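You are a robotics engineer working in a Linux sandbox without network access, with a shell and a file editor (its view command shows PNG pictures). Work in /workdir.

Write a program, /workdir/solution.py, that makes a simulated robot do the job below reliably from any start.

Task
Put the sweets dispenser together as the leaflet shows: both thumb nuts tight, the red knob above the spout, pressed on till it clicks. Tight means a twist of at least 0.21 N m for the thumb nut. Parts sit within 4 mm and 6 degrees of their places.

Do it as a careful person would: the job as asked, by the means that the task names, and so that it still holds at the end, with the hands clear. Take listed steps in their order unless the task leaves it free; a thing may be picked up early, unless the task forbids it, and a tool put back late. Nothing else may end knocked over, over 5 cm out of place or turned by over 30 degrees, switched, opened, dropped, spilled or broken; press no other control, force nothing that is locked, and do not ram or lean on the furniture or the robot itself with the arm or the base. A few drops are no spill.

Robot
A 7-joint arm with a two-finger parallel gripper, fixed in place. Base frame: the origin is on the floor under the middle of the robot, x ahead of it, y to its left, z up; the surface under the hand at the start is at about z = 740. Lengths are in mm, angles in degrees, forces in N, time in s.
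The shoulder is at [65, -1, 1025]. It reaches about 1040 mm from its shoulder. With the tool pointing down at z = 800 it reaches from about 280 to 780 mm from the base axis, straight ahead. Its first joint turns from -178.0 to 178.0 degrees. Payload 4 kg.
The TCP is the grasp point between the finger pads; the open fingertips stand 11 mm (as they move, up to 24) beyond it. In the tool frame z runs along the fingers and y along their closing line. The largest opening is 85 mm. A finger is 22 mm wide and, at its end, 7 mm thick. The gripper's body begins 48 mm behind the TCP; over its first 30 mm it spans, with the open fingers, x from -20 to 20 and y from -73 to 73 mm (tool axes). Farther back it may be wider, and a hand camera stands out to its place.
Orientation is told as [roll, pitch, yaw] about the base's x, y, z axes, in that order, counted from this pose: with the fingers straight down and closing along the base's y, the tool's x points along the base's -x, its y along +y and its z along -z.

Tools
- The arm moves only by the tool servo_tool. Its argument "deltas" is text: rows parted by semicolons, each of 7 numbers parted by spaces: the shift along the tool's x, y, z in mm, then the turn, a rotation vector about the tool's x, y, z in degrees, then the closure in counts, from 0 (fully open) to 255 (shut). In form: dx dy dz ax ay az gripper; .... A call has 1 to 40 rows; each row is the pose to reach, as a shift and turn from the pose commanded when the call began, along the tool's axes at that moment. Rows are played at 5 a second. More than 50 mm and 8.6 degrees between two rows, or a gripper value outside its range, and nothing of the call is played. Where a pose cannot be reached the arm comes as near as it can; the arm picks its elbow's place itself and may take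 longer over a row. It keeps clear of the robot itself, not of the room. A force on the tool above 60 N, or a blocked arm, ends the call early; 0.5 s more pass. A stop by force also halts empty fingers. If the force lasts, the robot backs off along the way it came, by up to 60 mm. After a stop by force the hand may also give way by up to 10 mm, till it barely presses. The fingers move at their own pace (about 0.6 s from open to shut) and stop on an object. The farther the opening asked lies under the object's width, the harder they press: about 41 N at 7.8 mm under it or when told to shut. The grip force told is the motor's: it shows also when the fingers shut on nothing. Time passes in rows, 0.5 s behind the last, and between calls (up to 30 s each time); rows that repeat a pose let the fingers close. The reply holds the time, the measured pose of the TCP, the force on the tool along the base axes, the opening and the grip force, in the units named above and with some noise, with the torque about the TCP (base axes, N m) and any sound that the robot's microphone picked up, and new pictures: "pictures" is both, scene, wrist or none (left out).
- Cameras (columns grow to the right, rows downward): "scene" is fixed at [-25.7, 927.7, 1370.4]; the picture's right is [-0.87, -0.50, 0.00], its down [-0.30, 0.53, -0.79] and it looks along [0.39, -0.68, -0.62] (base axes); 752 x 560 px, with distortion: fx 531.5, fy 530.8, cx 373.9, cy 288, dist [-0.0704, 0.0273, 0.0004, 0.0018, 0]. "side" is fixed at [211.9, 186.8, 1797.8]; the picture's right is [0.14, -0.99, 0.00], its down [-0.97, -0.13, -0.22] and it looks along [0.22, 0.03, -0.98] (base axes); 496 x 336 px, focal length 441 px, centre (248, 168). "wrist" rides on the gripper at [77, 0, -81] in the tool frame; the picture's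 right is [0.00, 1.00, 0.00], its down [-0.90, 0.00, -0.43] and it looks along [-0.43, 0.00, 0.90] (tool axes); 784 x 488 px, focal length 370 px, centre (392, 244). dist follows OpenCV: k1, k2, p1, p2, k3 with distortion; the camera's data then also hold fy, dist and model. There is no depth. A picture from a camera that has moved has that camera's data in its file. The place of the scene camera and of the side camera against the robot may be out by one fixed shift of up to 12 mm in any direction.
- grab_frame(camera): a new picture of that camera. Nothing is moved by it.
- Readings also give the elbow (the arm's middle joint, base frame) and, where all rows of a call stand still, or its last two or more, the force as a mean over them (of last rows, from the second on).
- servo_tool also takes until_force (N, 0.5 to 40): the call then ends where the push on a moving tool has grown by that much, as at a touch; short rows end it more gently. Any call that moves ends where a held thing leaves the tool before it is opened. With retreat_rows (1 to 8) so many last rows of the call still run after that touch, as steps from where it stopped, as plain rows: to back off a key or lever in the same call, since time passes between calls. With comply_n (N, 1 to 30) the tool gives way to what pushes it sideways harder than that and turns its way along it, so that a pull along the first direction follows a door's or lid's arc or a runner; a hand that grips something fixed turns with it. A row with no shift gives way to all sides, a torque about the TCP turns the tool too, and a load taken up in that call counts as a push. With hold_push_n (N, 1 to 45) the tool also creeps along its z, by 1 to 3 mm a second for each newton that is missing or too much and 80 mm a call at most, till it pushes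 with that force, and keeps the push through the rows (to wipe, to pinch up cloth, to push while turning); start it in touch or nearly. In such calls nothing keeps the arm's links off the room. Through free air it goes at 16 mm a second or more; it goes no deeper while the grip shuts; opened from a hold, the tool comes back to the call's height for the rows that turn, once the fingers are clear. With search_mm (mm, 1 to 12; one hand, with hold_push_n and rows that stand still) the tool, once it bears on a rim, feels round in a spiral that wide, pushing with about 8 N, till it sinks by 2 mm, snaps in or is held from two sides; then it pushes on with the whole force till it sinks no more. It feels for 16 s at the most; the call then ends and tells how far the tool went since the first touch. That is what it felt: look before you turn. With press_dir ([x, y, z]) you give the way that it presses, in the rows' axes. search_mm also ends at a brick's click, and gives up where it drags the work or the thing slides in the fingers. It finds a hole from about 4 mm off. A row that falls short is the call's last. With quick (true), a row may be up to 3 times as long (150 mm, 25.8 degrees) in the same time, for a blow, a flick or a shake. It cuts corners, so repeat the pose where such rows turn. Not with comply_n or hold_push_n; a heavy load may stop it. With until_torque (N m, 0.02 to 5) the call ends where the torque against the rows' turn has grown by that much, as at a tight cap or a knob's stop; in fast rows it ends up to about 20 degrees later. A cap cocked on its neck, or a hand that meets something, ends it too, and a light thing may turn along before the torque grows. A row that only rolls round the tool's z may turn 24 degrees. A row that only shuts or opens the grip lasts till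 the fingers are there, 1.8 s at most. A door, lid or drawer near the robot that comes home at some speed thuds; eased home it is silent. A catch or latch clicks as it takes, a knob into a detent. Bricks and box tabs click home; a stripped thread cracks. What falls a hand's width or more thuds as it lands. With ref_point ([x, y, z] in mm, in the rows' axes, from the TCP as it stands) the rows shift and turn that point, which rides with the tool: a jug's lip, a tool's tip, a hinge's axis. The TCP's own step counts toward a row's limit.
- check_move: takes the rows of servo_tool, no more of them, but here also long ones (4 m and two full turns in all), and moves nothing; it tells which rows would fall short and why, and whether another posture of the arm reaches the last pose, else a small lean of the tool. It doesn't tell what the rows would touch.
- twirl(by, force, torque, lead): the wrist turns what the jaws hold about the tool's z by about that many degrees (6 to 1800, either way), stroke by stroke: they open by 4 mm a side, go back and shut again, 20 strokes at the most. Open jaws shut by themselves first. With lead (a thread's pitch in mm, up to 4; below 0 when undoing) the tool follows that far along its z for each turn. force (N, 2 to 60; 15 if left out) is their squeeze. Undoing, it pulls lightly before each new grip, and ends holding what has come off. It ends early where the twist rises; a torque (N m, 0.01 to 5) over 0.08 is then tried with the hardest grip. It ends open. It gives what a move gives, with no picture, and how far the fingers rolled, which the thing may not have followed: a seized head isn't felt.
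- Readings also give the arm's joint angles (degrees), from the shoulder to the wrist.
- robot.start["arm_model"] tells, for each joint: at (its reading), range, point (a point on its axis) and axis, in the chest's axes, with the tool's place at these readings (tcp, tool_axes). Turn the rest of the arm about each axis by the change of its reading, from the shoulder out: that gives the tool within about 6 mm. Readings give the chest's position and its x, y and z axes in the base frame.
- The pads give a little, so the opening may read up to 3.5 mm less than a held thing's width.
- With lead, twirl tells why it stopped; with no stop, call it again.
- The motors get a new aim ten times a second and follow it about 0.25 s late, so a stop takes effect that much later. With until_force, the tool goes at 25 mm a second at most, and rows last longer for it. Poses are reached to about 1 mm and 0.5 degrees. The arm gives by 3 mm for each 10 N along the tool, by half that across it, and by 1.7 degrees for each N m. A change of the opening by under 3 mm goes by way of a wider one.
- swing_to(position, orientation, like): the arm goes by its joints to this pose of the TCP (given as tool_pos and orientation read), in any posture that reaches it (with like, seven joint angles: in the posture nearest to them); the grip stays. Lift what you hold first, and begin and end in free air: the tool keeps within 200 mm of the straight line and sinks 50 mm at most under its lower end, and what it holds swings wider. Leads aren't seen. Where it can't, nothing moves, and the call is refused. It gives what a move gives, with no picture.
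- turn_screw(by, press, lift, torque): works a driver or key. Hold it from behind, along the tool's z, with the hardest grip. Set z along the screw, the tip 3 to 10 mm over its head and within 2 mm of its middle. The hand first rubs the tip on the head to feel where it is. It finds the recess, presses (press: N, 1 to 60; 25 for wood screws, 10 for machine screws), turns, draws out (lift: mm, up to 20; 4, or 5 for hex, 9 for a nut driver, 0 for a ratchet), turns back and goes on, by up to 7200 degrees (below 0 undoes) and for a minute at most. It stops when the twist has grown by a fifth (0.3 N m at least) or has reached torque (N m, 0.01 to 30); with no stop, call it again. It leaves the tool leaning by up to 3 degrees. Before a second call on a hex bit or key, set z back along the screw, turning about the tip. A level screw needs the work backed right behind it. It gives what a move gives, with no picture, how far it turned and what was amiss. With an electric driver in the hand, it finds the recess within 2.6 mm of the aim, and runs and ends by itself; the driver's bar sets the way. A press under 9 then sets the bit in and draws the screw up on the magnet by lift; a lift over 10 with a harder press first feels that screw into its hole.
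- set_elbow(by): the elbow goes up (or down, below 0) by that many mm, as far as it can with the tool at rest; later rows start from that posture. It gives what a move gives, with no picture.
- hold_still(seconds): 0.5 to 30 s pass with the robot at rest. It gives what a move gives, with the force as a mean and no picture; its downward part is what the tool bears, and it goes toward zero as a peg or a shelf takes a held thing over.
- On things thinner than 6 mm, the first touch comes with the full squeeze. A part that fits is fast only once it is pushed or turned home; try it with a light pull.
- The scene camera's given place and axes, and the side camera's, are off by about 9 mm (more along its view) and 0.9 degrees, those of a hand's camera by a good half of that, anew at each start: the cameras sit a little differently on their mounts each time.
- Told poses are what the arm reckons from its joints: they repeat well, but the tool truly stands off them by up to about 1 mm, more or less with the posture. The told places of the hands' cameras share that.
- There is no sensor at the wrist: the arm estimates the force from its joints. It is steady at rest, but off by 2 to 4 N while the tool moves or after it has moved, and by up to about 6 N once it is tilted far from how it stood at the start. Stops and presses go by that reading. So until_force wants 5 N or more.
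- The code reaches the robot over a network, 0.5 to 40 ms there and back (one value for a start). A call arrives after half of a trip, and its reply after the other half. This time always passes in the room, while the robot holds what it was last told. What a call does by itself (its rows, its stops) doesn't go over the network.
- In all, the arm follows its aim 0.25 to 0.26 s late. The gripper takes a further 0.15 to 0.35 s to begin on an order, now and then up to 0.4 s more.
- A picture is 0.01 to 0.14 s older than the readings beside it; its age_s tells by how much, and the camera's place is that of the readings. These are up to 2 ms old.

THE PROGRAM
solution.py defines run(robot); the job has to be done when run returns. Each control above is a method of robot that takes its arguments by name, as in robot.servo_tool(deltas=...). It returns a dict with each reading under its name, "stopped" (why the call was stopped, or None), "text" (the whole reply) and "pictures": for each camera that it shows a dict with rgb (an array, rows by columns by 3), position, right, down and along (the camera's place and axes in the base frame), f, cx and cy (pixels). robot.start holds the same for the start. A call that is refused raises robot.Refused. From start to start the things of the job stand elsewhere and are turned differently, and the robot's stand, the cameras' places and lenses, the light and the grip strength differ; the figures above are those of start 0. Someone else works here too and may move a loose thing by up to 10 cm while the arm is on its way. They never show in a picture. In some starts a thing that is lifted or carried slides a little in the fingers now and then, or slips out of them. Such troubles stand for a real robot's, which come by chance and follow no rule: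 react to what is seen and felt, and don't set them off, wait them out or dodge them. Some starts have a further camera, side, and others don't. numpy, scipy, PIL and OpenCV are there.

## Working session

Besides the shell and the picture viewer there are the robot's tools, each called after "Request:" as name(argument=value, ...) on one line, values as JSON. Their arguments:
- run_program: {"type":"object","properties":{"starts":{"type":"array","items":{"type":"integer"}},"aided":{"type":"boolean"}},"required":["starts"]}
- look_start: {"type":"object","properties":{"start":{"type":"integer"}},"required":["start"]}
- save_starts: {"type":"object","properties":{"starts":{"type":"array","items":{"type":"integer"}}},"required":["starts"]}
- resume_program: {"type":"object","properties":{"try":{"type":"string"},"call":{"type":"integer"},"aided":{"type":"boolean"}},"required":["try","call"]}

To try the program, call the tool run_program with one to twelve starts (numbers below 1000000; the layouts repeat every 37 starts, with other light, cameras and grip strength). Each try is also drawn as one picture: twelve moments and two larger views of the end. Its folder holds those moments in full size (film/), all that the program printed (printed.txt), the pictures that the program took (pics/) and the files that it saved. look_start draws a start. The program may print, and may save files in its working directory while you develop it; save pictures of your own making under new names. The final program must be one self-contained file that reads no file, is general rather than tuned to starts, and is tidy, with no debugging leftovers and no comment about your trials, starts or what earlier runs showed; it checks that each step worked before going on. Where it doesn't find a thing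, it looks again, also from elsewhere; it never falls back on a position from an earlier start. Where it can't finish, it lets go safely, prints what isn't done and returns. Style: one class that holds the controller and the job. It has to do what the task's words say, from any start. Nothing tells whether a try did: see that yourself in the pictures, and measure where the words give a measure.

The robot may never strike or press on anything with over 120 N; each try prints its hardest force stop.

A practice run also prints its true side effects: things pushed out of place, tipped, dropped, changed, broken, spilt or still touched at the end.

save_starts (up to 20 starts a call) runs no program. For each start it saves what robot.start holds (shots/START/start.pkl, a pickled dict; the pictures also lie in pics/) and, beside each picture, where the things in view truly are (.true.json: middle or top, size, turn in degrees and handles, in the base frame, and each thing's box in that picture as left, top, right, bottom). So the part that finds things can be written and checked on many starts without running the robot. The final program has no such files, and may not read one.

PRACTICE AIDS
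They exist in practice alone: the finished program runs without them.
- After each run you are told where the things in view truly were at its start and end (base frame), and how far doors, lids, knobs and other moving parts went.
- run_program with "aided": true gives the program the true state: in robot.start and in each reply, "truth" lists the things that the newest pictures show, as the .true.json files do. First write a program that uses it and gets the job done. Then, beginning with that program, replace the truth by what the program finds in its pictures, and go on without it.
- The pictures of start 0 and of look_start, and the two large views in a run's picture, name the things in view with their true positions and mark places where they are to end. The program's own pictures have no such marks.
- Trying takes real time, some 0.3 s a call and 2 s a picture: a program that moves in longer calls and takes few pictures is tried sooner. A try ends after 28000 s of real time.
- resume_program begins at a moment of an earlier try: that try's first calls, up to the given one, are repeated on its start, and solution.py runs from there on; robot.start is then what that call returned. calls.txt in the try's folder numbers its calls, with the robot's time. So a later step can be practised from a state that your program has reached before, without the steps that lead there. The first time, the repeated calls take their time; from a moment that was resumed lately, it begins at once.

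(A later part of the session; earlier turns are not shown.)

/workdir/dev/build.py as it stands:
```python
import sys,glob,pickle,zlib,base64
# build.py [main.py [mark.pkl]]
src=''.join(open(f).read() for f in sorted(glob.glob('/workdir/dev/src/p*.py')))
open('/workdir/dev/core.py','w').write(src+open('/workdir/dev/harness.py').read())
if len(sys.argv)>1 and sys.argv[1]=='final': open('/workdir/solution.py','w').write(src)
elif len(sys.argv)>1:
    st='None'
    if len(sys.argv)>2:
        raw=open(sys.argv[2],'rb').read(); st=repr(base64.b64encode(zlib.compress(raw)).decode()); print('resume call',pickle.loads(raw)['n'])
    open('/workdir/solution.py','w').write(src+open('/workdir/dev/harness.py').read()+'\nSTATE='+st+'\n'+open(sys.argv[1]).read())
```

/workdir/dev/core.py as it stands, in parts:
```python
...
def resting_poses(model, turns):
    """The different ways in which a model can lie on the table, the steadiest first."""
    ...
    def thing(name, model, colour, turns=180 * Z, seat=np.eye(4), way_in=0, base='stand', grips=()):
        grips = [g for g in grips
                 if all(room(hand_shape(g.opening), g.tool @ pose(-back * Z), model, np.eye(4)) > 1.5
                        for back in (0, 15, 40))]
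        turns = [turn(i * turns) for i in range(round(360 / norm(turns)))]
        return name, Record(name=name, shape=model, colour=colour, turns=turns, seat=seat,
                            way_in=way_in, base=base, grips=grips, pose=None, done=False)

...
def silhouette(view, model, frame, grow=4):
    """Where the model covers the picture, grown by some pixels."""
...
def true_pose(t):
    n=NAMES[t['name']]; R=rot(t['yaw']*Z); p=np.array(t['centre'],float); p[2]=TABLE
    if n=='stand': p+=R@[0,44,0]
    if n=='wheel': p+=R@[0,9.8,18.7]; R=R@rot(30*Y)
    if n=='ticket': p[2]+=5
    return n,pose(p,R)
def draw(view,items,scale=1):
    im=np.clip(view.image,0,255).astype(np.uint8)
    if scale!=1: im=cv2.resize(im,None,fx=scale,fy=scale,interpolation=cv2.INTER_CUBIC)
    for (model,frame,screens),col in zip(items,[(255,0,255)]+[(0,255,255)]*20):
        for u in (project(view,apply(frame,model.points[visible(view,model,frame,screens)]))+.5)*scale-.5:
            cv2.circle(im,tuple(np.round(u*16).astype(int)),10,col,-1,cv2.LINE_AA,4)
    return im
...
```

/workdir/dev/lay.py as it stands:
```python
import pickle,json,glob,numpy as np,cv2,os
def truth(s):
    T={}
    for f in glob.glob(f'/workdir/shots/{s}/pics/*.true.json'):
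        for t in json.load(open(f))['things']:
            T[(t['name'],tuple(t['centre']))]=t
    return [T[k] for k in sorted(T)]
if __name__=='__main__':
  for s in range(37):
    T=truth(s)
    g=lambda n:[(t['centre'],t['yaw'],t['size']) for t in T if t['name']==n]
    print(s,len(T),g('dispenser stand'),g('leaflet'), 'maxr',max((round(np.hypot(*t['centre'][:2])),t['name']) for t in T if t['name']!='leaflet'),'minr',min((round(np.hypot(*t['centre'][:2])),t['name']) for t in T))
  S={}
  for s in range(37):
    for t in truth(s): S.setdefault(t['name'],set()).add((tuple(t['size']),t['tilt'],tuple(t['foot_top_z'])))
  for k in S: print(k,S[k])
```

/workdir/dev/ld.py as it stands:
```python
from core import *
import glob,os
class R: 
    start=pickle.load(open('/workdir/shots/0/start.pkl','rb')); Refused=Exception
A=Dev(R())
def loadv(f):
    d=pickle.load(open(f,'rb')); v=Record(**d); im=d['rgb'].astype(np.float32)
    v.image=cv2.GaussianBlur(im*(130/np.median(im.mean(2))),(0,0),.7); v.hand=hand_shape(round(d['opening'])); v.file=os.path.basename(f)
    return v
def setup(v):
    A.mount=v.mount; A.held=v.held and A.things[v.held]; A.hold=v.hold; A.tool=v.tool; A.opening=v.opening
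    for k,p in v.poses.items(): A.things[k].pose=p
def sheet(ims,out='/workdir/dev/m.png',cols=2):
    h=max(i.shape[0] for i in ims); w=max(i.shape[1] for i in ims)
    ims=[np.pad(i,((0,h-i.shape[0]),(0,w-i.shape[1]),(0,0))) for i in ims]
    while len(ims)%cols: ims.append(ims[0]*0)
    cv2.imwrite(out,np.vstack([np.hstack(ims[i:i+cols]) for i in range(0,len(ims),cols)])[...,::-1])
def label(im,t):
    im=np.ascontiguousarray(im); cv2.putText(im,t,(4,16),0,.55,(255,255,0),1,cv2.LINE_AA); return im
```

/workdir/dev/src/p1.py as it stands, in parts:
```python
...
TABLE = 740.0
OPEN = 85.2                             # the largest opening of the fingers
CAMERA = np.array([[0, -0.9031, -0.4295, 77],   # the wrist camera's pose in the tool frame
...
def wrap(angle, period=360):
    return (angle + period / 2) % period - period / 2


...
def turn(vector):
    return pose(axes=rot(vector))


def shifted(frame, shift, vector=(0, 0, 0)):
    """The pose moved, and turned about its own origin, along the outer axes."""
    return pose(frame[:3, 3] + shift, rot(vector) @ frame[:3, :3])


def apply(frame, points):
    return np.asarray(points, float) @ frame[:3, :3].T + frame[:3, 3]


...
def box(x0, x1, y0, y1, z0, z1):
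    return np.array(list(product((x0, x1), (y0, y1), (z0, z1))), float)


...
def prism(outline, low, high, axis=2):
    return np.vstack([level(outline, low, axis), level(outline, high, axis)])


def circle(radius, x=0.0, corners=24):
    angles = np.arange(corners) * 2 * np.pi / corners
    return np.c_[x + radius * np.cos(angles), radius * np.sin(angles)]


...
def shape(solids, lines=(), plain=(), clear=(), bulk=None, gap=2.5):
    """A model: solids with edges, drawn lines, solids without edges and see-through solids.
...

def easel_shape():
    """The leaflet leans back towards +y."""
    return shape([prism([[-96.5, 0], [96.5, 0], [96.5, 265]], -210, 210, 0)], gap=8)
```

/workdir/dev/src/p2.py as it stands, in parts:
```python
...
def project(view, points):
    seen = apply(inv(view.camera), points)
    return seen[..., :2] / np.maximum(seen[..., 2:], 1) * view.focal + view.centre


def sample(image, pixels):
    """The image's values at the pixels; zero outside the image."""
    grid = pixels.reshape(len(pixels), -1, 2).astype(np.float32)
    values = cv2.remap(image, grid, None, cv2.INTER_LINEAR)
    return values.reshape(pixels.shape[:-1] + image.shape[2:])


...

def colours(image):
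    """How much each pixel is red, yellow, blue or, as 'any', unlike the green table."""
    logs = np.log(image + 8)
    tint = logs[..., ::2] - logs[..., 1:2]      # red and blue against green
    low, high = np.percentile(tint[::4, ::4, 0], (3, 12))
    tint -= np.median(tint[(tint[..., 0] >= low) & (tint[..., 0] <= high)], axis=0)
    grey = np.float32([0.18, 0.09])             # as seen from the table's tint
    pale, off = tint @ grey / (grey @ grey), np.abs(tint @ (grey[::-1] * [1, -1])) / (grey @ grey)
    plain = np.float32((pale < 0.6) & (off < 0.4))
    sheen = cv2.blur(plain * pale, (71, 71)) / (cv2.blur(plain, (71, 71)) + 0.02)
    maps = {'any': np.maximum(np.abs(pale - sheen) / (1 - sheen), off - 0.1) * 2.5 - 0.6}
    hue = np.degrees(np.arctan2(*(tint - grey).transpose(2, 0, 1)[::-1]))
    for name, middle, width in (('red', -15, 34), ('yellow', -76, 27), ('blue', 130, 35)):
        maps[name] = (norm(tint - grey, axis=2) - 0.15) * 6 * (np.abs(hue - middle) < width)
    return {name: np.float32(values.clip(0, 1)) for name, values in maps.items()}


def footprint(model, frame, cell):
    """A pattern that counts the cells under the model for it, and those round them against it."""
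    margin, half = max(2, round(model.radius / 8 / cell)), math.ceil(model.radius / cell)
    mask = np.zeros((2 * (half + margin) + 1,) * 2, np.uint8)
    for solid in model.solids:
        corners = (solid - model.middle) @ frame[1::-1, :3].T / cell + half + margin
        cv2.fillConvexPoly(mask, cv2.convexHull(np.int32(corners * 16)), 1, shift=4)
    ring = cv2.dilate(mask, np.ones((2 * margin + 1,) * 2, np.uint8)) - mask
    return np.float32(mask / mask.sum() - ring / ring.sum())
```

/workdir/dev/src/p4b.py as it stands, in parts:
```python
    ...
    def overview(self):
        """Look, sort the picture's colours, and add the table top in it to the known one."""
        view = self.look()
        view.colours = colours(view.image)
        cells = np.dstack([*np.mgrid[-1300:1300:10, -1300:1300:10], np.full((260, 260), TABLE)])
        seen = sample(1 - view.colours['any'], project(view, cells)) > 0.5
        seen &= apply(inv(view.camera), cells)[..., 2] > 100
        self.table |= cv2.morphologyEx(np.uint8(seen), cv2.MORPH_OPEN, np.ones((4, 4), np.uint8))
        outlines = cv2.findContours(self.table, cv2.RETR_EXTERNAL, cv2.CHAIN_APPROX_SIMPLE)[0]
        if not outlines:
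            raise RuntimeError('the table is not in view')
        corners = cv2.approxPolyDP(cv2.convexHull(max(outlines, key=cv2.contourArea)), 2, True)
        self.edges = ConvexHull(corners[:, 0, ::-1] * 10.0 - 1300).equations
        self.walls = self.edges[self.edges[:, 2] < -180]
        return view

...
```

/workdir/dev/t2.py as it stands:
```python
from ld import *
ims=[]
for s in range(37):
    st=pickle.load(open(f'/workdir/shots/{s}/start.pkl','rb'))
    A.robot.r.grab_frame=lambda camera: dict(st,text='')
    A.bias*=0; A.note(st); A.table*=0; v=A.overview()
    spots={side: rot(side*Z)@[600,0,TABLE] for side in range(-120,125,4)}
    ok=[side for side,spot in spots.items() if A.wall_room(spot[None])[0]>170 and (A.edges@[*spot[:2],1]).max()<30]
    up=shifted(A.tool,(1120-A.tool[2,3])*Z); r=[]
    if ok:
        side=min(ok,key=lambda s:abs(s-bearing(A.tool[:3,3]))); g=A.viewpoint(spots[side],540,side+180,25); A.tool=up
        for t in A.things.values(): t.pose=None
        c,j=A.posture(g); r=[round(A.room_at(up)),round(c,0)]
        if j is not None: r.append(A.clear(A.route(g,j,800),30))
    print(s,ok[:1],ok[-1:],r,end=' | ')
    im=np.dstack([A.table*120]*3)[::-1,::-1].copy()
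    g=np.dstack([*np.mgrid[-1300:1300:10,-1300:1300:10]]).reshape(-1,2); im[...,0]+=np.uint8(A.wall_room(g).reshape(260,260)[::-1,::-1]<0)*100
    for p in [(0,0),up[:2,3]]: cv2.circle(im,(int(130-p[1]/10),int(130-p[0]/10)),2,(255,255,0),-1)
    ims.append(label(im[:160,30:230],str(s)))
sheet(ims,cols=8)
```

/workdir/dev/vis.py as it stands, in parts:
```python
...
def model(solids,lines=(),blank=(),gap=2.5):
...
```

View /workdir/dev/m.png

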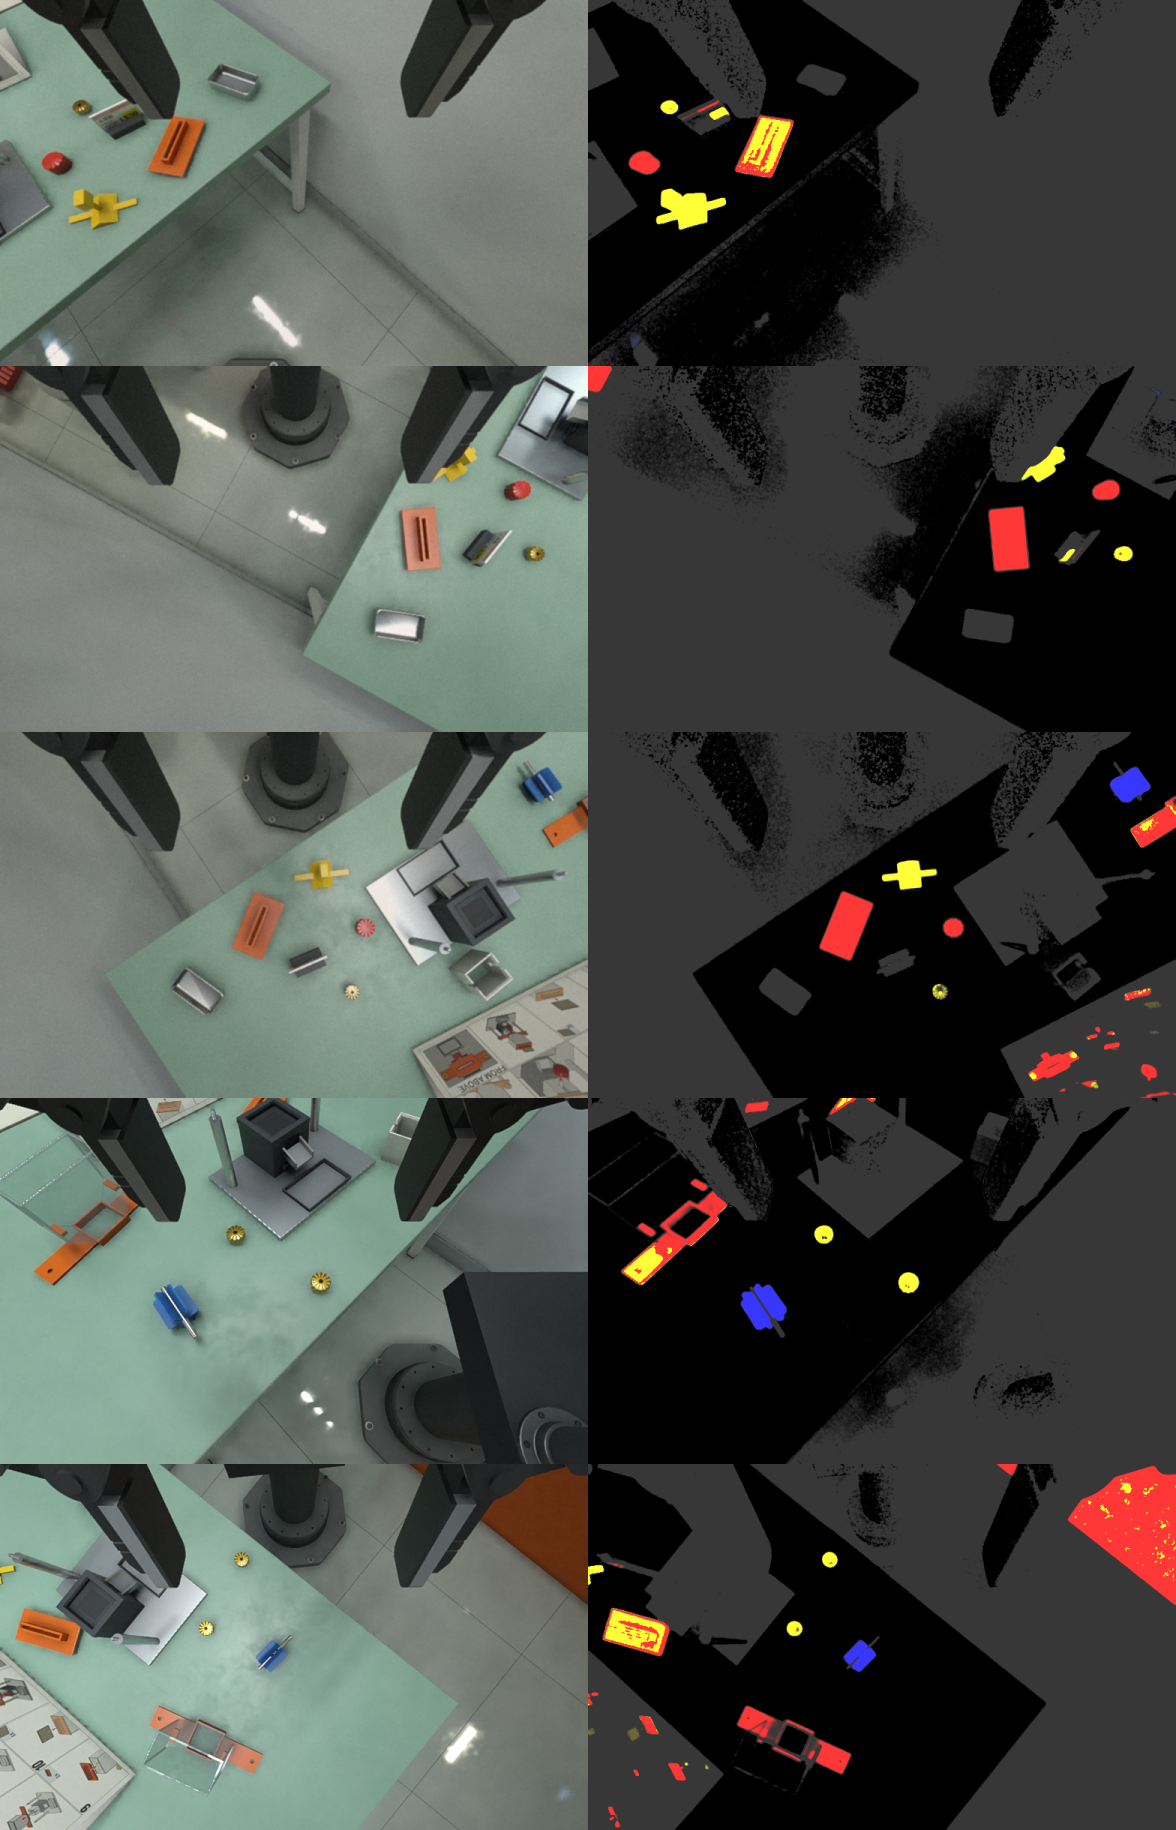

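```bash
cd /workdir/dev; cat > t5.py <<'E'
from ld import *
import collections
H=collections.defaultdict(list)
for f in sorted(glob.glob('/workdir/runs/030_start*/v*.pkl')):
    v=loadv(f); logs=np.log(v.image+8); tint=logs[...,::2]-logs[...,1:2]
    low,high=np.percentile(tint[::4,::4,0],(3,12)); m=(tint[...,0]>=low)&(tint[...,0]<=high)
    t0=np.median(tint[m],axis=0); tint-=t0
    d=tint-np.float32([.18,.09]); hue=np.degrees(np.arctan2(d[...,1],d[...,0])); sat=norm(d,axis=2)
    H['table'].append([*t0,np.median(v.image[m].mean(1))])
    hand=silhouette(v,v.hand,v.tool)
    for t in v.truth:
        n,P=true_pose(t)
        if n in('hopper','lid','knob','baffle','nut','wheel'):
            th=A.things['left nut' if n=='nut' else n]; s=silhouette(v,th.shape,P,2)
            if s.sum()<100 or (s&hand).any(): continue
            k=s&(sat>.3)
            if k.sum()>30: H[n].append([*np.percentile(hue[k],(10,50,90)),np.median(sat[k]),k.sum()/s.sum()])
for n,h in H.items(): print(n,len(h)); print(np.percentile(h,(0,10,50,90,100),axis=0).T.round(2))
E
OMP_NUM_THREADS=1 python3 t5.py
```

```text
table 51
[[ -0.27  -0.25  -0.22  -0.2   -0.18]
 [ -0.13  -0.11  -0.09  -0.06  -0.05]
 [118.01 128.04 134.25 158.44 174.34]]
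baffle 35
[[-95.07 -87.56 -84.3  -83.03 -82.54]
 [-84.71 -83.74 -82.51 -81.17 -78.49]
 [-83.62 -82.03 -79.94 -75.04 -70.82]
 [  0.45   0.84   1.03   1.29   1.39]
 [  0.42   0.56   0.68   0.75   0.77]]
nut 65
[[-97.15 -94.69 -85.32 -79.25 -77.25]
 [-85.31 -79.64 -77.36 -75.53 -74.17]
 [-82.24 -77.   -75.27 -71.89 -68.38]
 [  0.32   0.41   0.69   0.83   0.89]
 [  0.07   0.32   0.52   0.59   0.66]]
knob 33
[[-21.89 -17.5  -13.48  -6.65  -5.72]
 [-13.93  -9.47  -5.97  -2.32  -0.38]
 [-12.12  -6.16  -2.54  -0.73   1.53]
 [  0.45   0.48   0.78   0.9    1.  ]
 [  0.21   0.49   0.59   0.65   0.7 ]]
lid 31
[[-56.42 -53.85 -43.44 -24.15 -21.65]
 [-51.42 -49.87 -36.58 -19.86 -17.14]
 [-45.69 -43.1  -25.94 -16.54 -13.37]
 [  0.35   0.42   0.65   1.03   1.12]
 [  0.13   0.63   0.81   0.85   0.88]]
hopper 35
[[-53.87 -48.98 -39.4  -31.87 -22.85]
 [-49.46 -41.94 -31.2  -23.62 -19.99]
 [-41.91 -35.12 -22.55 -19.23 -16.3 ]
 [  0.33   0.41   0.55   0.76   0.98]
 [  0.07   0.3    0.46   0.6    0.63]]
wheel 25
[[123.4  125.43 129.29 132.45 135.59]
 [133.5  134.07 136.73 141.03 141.86]
 [141.51 142.86 143.73 146.01 150.2 ]
 [  0.47   0.49   0.55   0.65   0.69]
 [  0.41   0.45   0.56   0.62   0.68]]
```

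```bash
cd /workdir/dev; python3 - <<'E'
s=open('src/p2.py').read()
a=s.index('def colours(image):'); b=s.index('def footprint(')
s=s[:a]+'''def colours(image):
    """How much each pixel is red, yellow, blue or, as 'any', no part of the green table top."""
    logs = np.log(cv2.GaussianBlur(image, (0, 0), 0.8) + 25)
    tint = logs[..., ::2] - logs[..., 1:2]      # red and blue against green
    bright = logs[..., 1] > math.log(95)
    greenest = bright & (tint[..., 0] < np.percentile(tint[bright][:, 0], 10))
    tint -= np.median(tint[greenest], axis=0)
    grey = np.float32([0.16, 0.08])             # as seen from the table's tint
    pale, off = [tint @ axis / (grey @ grey) for axis in (grey, grey[::-1] * [1, -1])]
    slope = np.hypot(*[cv2.Sobel(logs.mean(2), cv2.CV_32F, *axis) for axis in ((1, 0), (0, 1))]) / 8
    count, patches = cv2.connectedComponents(np.uint8((pale < 0.75) & (np.abs(off) < 0.45)
                                                      & (slope < 0.025)), connectivity=4)
    sure = np.bincount(patches[bright & (pale < 0.25)], minlength=count)
    top = np.uint8((sure > np.maximum(150, 0.15 * np.bincount(patches.ravel())))[patches] & (patches > 0))
    maps = {'any': 1 - cv2.dilate(top, np.ones((3, 3), np.uint8))}
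    hue = np.degrees(np.arctan2(tint[..., 1] - grey[1], tint[..., 0] - grey[0]))
    for name, middle, width in (('red', -26, 36), ('yellow', -84, 22), ('blue', 135, 30)):
        maps[name] = (norm(tint - grey, axis=2) - 0.12) * 8 * (np.abs(hue - middle) < width)
    return {name: np.float32(values.clip(0, 1)) for name, values in maps.items()}


'''+s[b:]
open('src/p2.py','w').write(s)
E
python3 build.py; cat > t4.py <<'E'
from ld import *
ims=[]
fs=sorted(glob.glob('/workdir/runs/030_start*/v*.pkl'))
for f in fs[int(sys.argv[1])::int(sys.argv[2])]:
    v=loadv(f); c=colours(v.image)
    m=np.dstack([np.maximum(c['red'],c['yellow']),c['yellow'],c['blue']])*150+c['any'][...,None]*v.image*.5
    m+=(1-c['any'][...,None])*[0,50,0]
    ims.append(label(cv2.resize(m.clip(0,255).astype(np.uint8)[::-1,::-1],None,fx=.5,fy=.5,interpolation=cv2.INTER_AREA),f[18:-4]))
sheet(ims,cols=4)
E
OMP_NUM_THREADS=1 python3 t4.py 0 2
```

```text
(no output)
```

View /workdir/dev/m.png

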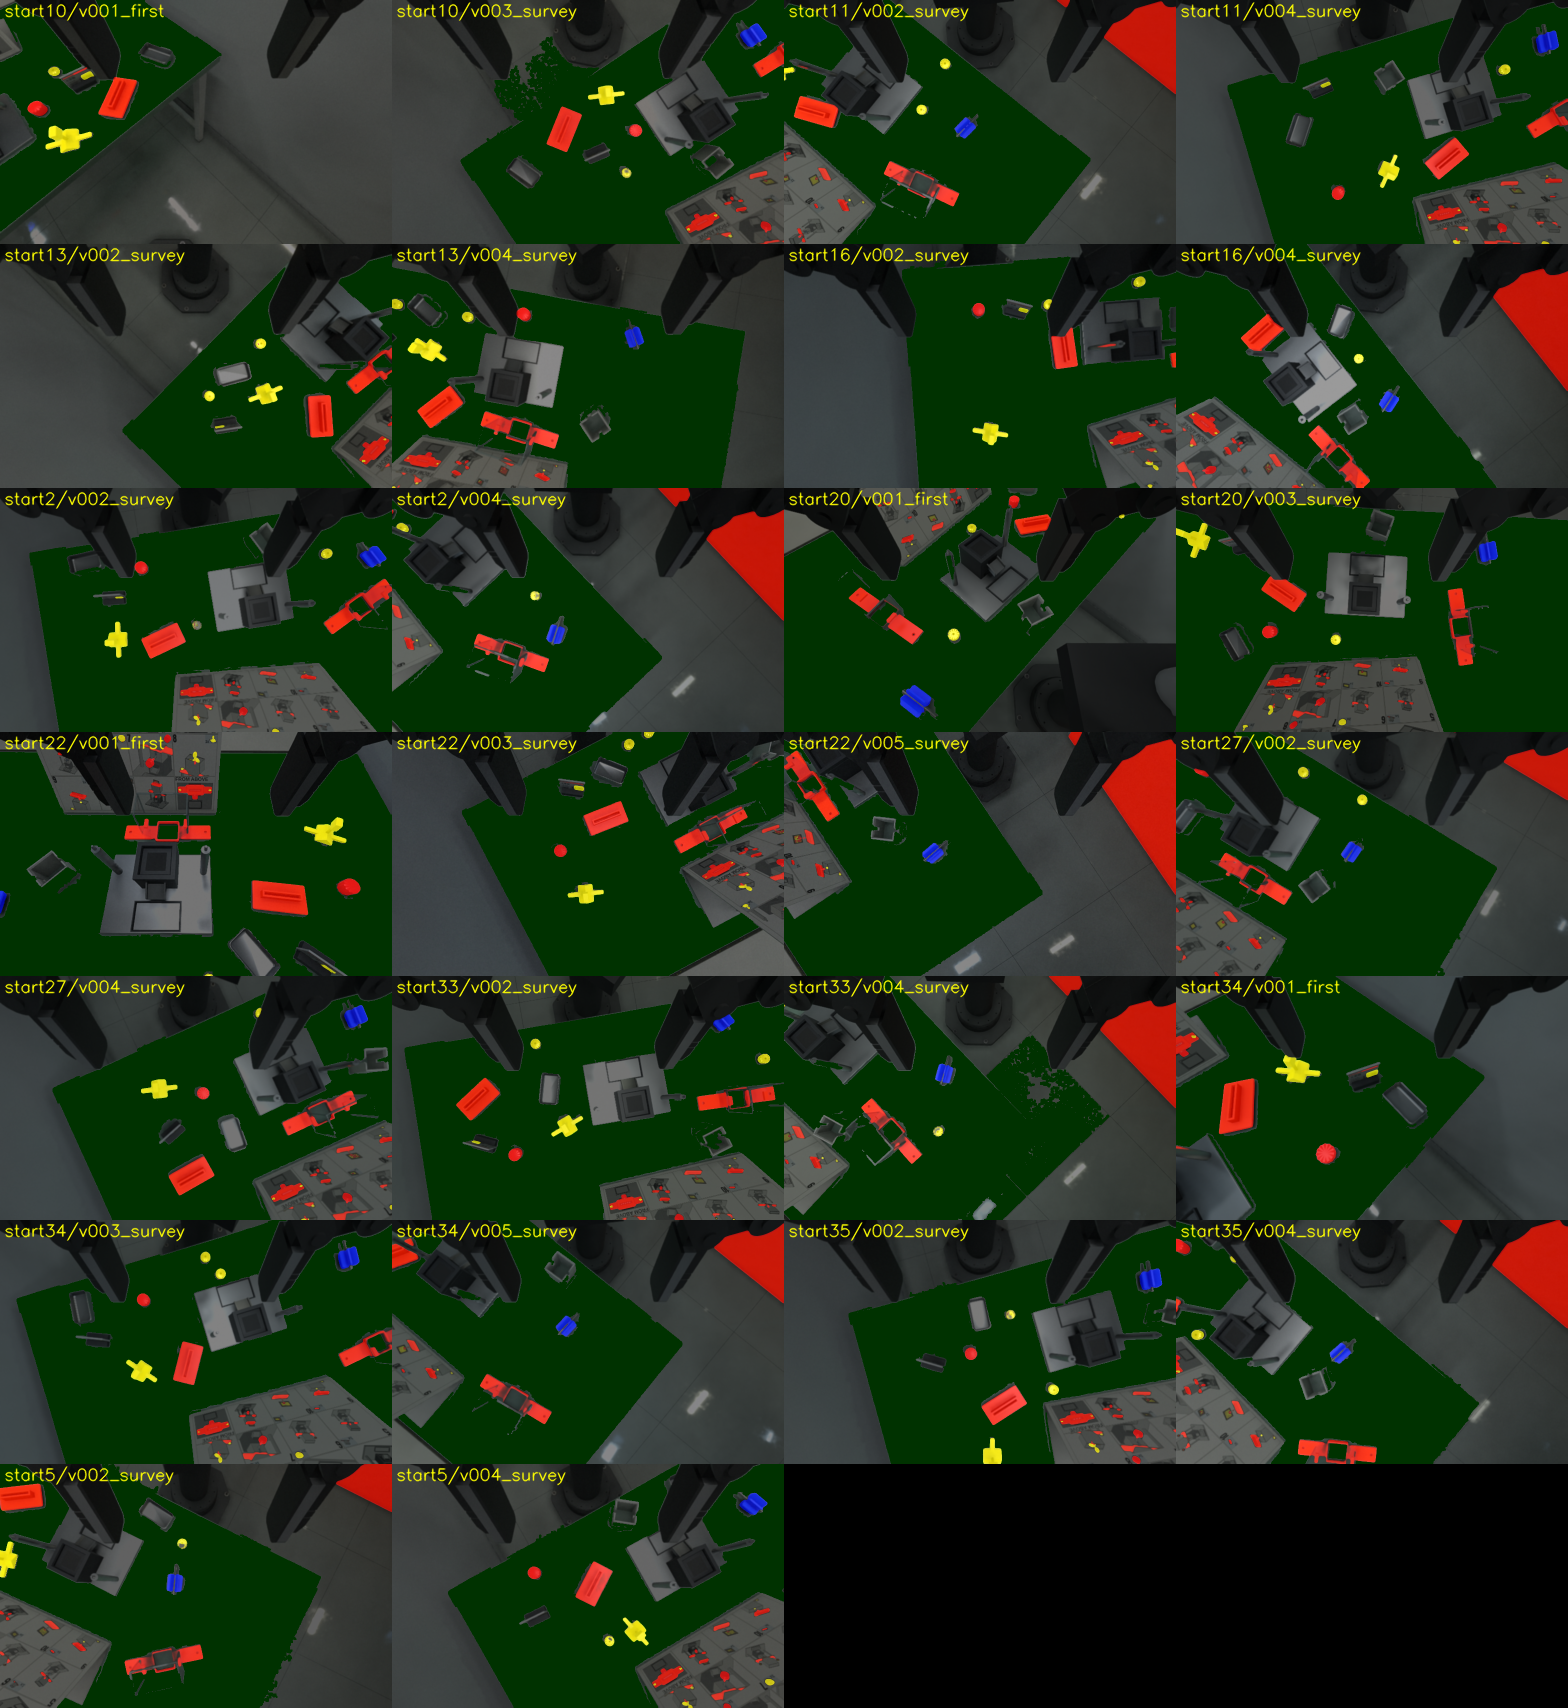

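```bash
cd /workdir/dev; python3 - <<'E'
s=open('src/p2.py').read()
s=s.replace("""    maps = {'any': 1 - cv2.dilate(top, np.ones((3, 3), np.uint8))}
""","""    maps = {'any': 1 - cv2.dilate(top, np.ones((3, 3), np.uint8)), 'green': top * (pale < 0.35)}
""").replace("How much each pixel is red, yellow, blue or, as 'any', no part of the green table top.","How much each pixel is red, yellow, blue, the table top's green, or any other thing.")
open('src/p2.py','w').write(s)
s=open('src/p4b.py').read()
s=s.replace("sample(1 - view.colours['any'], project(view, cells))","sample(view.colours['green'], project(view, cells))")
a=s.index("        outlines = cv2.findContours"); b=s.index("        self.edges = ")
s=s[:a]+"""        if not self.table.any():
            raise RuntimeError('the table is not in view')
        corners = cv2.approxPolyDP(cv2.convexHull(cv2.findNonZero(self.table)), 2, True)
"""+s[b:]
open('src/p4b.py','w').write(s)
E
python3 build.py; OMP_NUM_THREADS=1 python3 t2.py
```

```text
0 [24] [84] [294, np.float64(1.0), True] | 1 [4] [48] [255, np.float64(1.0), True] | 2 [8] [52] [283, np.float64(1.0), True] | 3 [8] [40] [231, np.float64(0.0), True] | 4 [0] [40] [289, np.float64(1.0), True] | 5 [24] [88] [293, np.float64(1.0), True] | 6 [4] [56] [239, np.float64(1.0), True] | 7 [8] [88] [323, np.float64(1.0), True] | 8 [-4] [68] [345, np.float64(1.0), True] | 9 [-4] [16] [50, np.float64(0.0), True] | 10 [0] [32] [233, np.float64(0.0), True] | 11 [48] [92] [264, np.float64(1.0), True] | 12 [-16] [24] [305, np.float64(0.0), True] | 13 [-4] [36] [291, np.float64(0.0), True] | 14 [8] [28] [155, np.float64(0.0), True] | 15 [-16] [36] [274, np.float64(0.0), True] | 16 [-4] [36] [46, np.float64(0.0), True] | 17 [-56] [8] [275, np.float64(1.0), True] | 18 [-20] [20] [232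, np.float64(0.0), True] | 19 [-48] [20] [233, np.float64(1.0), True] | 20 [20] [92] [319, np.float64(1.0), True] | 21 [4] [64] [280, np.float64(1.0), True] | 22 [-24] [24] [295, np.float64(0.0), True] | 23 [12] [60] [201, np.float64(1.0), True] | 24 [12] [48] [277, np.float64(1.0), True] | 25 [8] [44] [223, np.float64(0.0), True] | 26 [8] [32] [199, np.float64(0.0), True] | 27 [40] [80] [271, np.float64(1.0), True] | 28 [0] [48] [209, np.float64(1.0), True] | 29 [28] [72] [275, np.float64(1.0), True] | 30 [0] [56] [254, np.float64(1.0), True] | 31 [28] [88] [291, np.float64(1.0), True] | 32 [4] [40] [264, np.float64(1.0), True] | 33 [4] [48] [256, np.float64(1.0), True] | 34 [0] [20] [148, np.float64(0.0), True] | 35 [-28] [24] [256, np.float64(1.0), True] | 36 [24] [80] [321, np.float64(1.0), True] | 
```

View /workdir/dev/m.png

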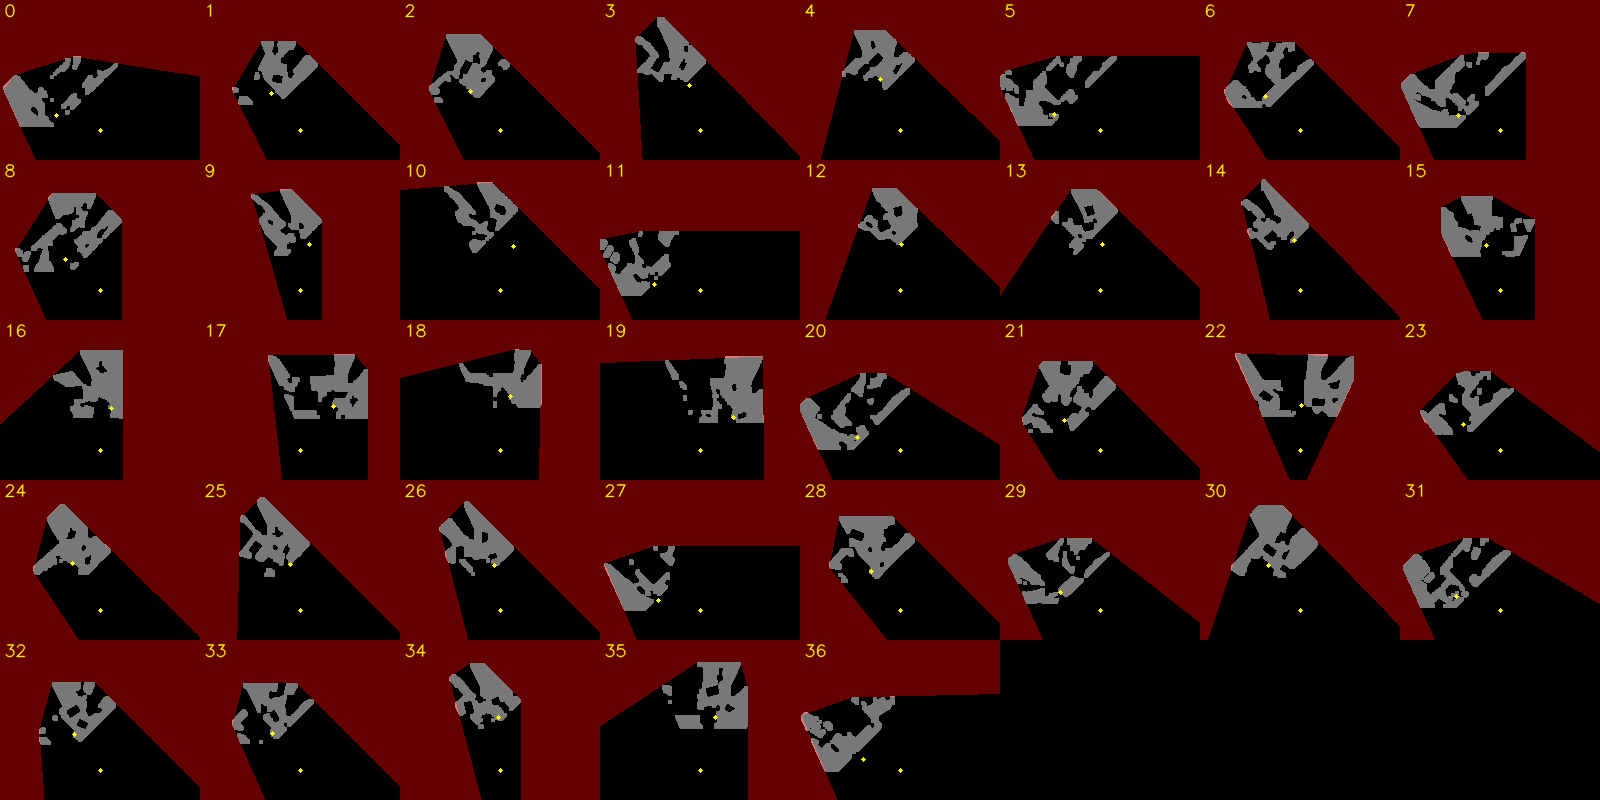

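```bash
cd /workdir/dev; cat > t6.py <<'E'
from ld import *
from lay import truth
ims=[]
for s in (2,5,10,11,13,16,20,22,27,33,34,35):
    T=[t for t in truth(s) if t['name']=='leaflet']; S=[t for t in truth(s) if t['name']=='dispenser stand']
    print(s,[(t['centre'],t['yaw'],t['size']) for t in T],[(t['centre'],t['yaw']) for t in S])
for s,k in ((22,0),(22,2),(20,2),(2,1)):
    T=[t for t in truth(s) if t['name']=='leaflet']
    v=loadv(sorted(glob.glob(f'/workdir/runs/030_start{s}/v*.pkl'))[k])
    ims.append(draw(v,[(A.things['leaflet'].shape,true_pose(T[0])[1],[])] if T else []))
sheet(ims)
E
OMP_NUM_THREADS=1 python3 t6.py
```

```text
2 [] [([358.0, 457.0, 808.0], -45.0)]
5 [] [([429.0, 386.0, 808.0], -45.0)]
10 [] []
11 [] [([358.0, 457.0, 808.0], -45.0)]
13 [] []
16 [] []
20 [] [([358.0, 386.0, 808.0], -45.0)]
22 [([788.0, 145.0, 873.0], -90.0, [420.0, 193.0, 265.0])] [([477.0, 70.0, 808.0], -90.0)]
27 [] [([394.0, 422.0, 808.0], -45.0)]
33 [] [([394.0, 422.0, 808.0], -45.0)]
34 [] []
35 [] [([627.0, 120.0, 808.0], -90.0)]
```

View /workdir/dev/m.png

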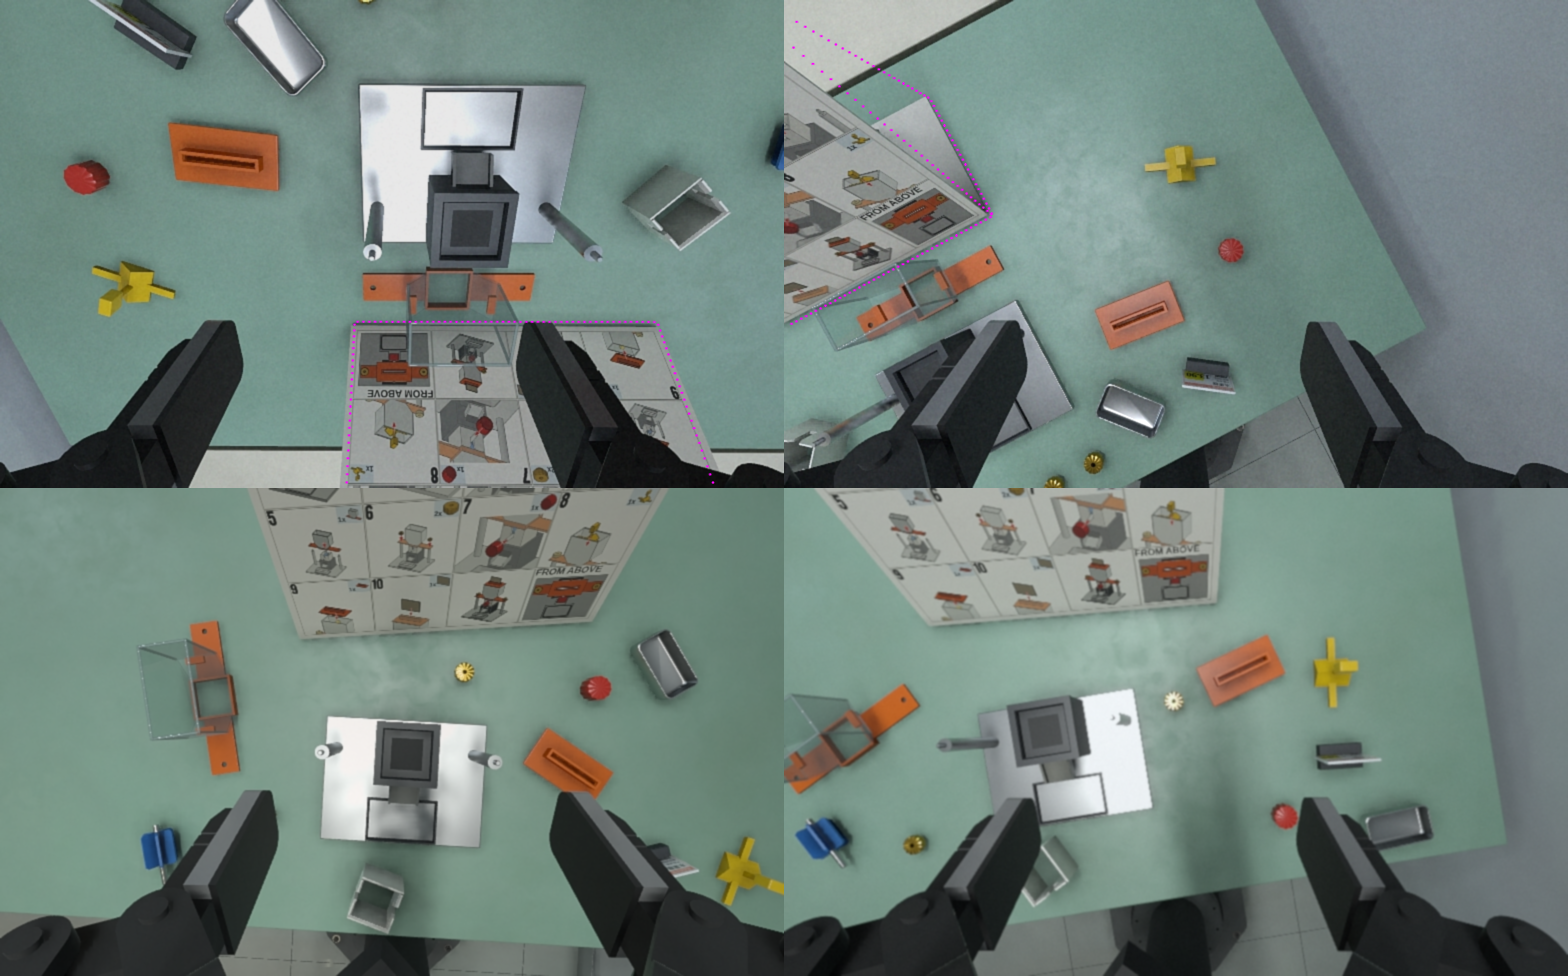

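```bash
cd /workdir/dev; python3 - <<'E'
s=open('src/p1.py').read()
a=s.index("def easel_shape():")
s=s[:a]+'''def easel_shape():
    """The leaflet leans back towards +y."""
    board = prism([[-96.5, 0], [-94, 0], [96.5, 262], [96.5, 265]], -210, 210, 0)
    base = box(-210, 210, -96.5, 96.5, 0, 2)
    return shape([board, base], bulk=[np.vstack([board, base])], gap=8)
'''
open('src/p1.py','w').write(s)
s=open('src/p2.py').read()
a=s.index("def footprint(")
s=s[:a]+'''def from_above(view, image, height, cell):
    """The image laid out on a level plane; rows go along x, columns along y, from -REACH on."""
    grid = np.array([[0, cell, -REACH], [cell, 0, -REACH], [0, 0, height], [0, 0, 1]])
    lens = np.vstack([np.c_[np.diag(view.focal), view.centre], Z])
    return cv2.warpPerspective(image, lens @ inv(view.camera)[:3] @ grid, (int(2 * REACH / cell),) * 2,
                               flags=cv2.INTER_NEAREST | cv2.WARP_INVERSE_MAP)


def footprint(model, axes, cell):
    """A pattern that counts the cells under the model for it, and those round them against it."""
    margin, half = max(2, round(model.radius / 8 / cell)), math.ceil(model.radius / cell)
    mask = np.zeros((2 * (half + margin) + 1,) * 2, np.uint8)
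    for solid in model.solids:
        corners = (solid - model.middle) @ axes[1::-1].T / cell + half + margin
        cv2.fillConvexPoly(mask, cv2.convexHull(np.int32(corners * 16)), 1, shift=4)
    ring = cv2.dilate(mask, np.ones((2 * margin + 1,) * 2, np.uint8)) - mask
    return np.float32(mask / mask.sum() - ring / ring.sum())


def likely_poses(chart, cell, model, rests, period, count):
    """The distinct poses at which the model's footprint suits the chart best, with their scores."""
    left, top, width, height = cv2.boundingRect(np.uint8(chart > 0.5))
    if not width:
        return []
    chart, found = chart[top:top + height, left:left + width], []
    for number, rest in enumerate(rests):
        for yaw in range(0, period(rest), 10):
            frame = turn(yaw * Z) @ rest
            scores = cv2.filter2D(chart, -1, footprint(model, frame[:3, :3], cell),
                                  borderType=cv2.BORDER_CONSTANT)
            for _ in range(3):
                _, score, _, spot = cv2.minMaxLoc(scores)
                cv2.circle(scores, spot, int(model.radius / cell), -1, -1)
                place = np.array([spot[1] + top, spot[0] + left]) * cell - REACH
                shift = np.r_[place - apply(frame, model.middle)[:2], 0]
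                found.append((score, shifted(frame, shift), place, number, yaw))
    kept = []
    for one in sorted(found, key=lambda entry: -entry[0]):
        if one[0] > 0.2 and not any(norm(one[2] - other[2]) < model.radius / 2 and one[3] == other[3]
                                    and abs(wrap(one[4] - other[4], period(rests[one[3]]))) < 35
                                    for other in kept):
            kept.append(one)
    return [entry[:2] for entry in kept[:count]]
'''
open('src/p2.py','w').write(s)
s=open('src/p1.py').read()
s=s.replace("OPEN = 85.2 ","REACH = 1300                            # how far from the base the table is charted\nOPEN = 85.2 ")
open('src/p1.py','w').write(s)
E
python3 build.py; cat > t7.py <<'E'
from ld import *
for n,t in A.things.items():
    print(n,[(p[2,:3].round(2).tolist(),round(p[2,3]-TABLE,1)) for p in resting_poses(t.shape,t.turns)])
E
OMP_NUM_THREADS=1 python3 t7.py
```

```text
stand [([0.0, 0.0, 1.0], np.float64(0.0)), ([-0.0, 0.69, -0.73], np.float64(99.6)), ([0.0, -1.0, -0.07], np.float64(45.1)), ([1.0, -0.0, -0.09], np.float64(115.5)), ([-1.0, 0.0, -0.09], np.float64(115.5))]
leaflet [([-0.0, 0.81, -0.59], np.float64(79.0)), ([-0.0, -0.0, 1.0], np.float64(0.0)), ([-0.0, -1.0, -0.0], np.float64(96.5)), ([1.0, 0.0, 0.0], np.float64(210.0)), ([-1.0, -0.0, -0.0], np.float64(210.0))]
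rest [([0.0, 0.0, 1.0], np.float64(0.0)), ([0.0, 0.0, -1.0], np.float64(16.0)), ([-0.0, 1.0, 0.0], np.float64(18.0)), ([1.0, 0.0, 0.0], np.float64(30.0))]
dish [([0.0, -0.0, -1.0], np.float64(21.2)), ([0.0, 0.0, 1.0], np.float64(0.0)), ([-0.0, 1.0, 0.0], np.float64(25.5)), ([1.0, -0.0, -0.0], np.float64(45.0))]
housing [([0.0, 0.0, -1.0], np.float64(53.0)), ([1.0, 0.0, 0.0], np.float64(29.0)), ([-0.0, 1.0, -0.0], np.float64(29.0)), ([0.0, 0.0, 1.0], np.float64(0.0))]
wheel [([1.0, 0.0, 0.0], np.float64(19.0)), ([0.87, -0.0, 0.5], np.float64(21.0)), ([-0.0, -1.0, 0.0], np.float64(33.0)), ([-0.0, 1.0, -0.0], np.float64(50.2))]
hopper [([0.0, 0.0, 1.0], np.float64(0.0)), ([0.0, 1.0, -0.0], np.float64(29.0)), ([0.89, -0.0, -0.45], np.float64(100.4)), ([0.0, -0.0, -1.0], np.float64(114.6))]
left nut [([0.0, 0.0, -1.0], np.float64(14.8)), ([-0.0, -0.0, 1.0], np.float64(0.0)), ([0.99, 0.13, 0.0], np.float64(12.9))]
right nut [([0.0, 0.0, -1.0], np.float64(14.8)), ([-0.0, -0.0, 1.0], np.float64(0.0)), ([0.99, 0.13, 0.0], np.float64(12.9))]
knob [([-0.0, -0.0, 1.0], np.float64(-0.2)), ([0.0, 0.0, -1.0], np.float64(23.4)), ([0.99, 0.13, 0.0], np.float64(16.3))]
baffle [([-0.0, -0.0, 1.0], np.float64(0.0)), ([0.17, 0.95, -0.26], np.float64(27.4)), ([0.17, -0.95, -0.26], np.float64(27.4)), ([0.0, 1.0, 0.0], np.float64(24.5)), ([0.77, -0.0, -0.63], np.float64(42.9)), ([-0.0, 0.0, -1.0], np.float64(59.7))]
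lid [([-0.0, -0.0, 1.0], np.float64(0.0)), ([-0.0, -0.0, -1.0], np.float64(27.9)), ([-0.0, 0.57, -0.82], np.float64(27.0))]
ticket [([-0.0, 1.0, -0.0], np.float64(1.5)), ([0.0, 0.0, 1.0], np.float64(0.0)), ([0.0, 0.0, -1.0], np.float64(50.0)), ([1.0, 0.0, 0.0], np.float64(35.0))]
```

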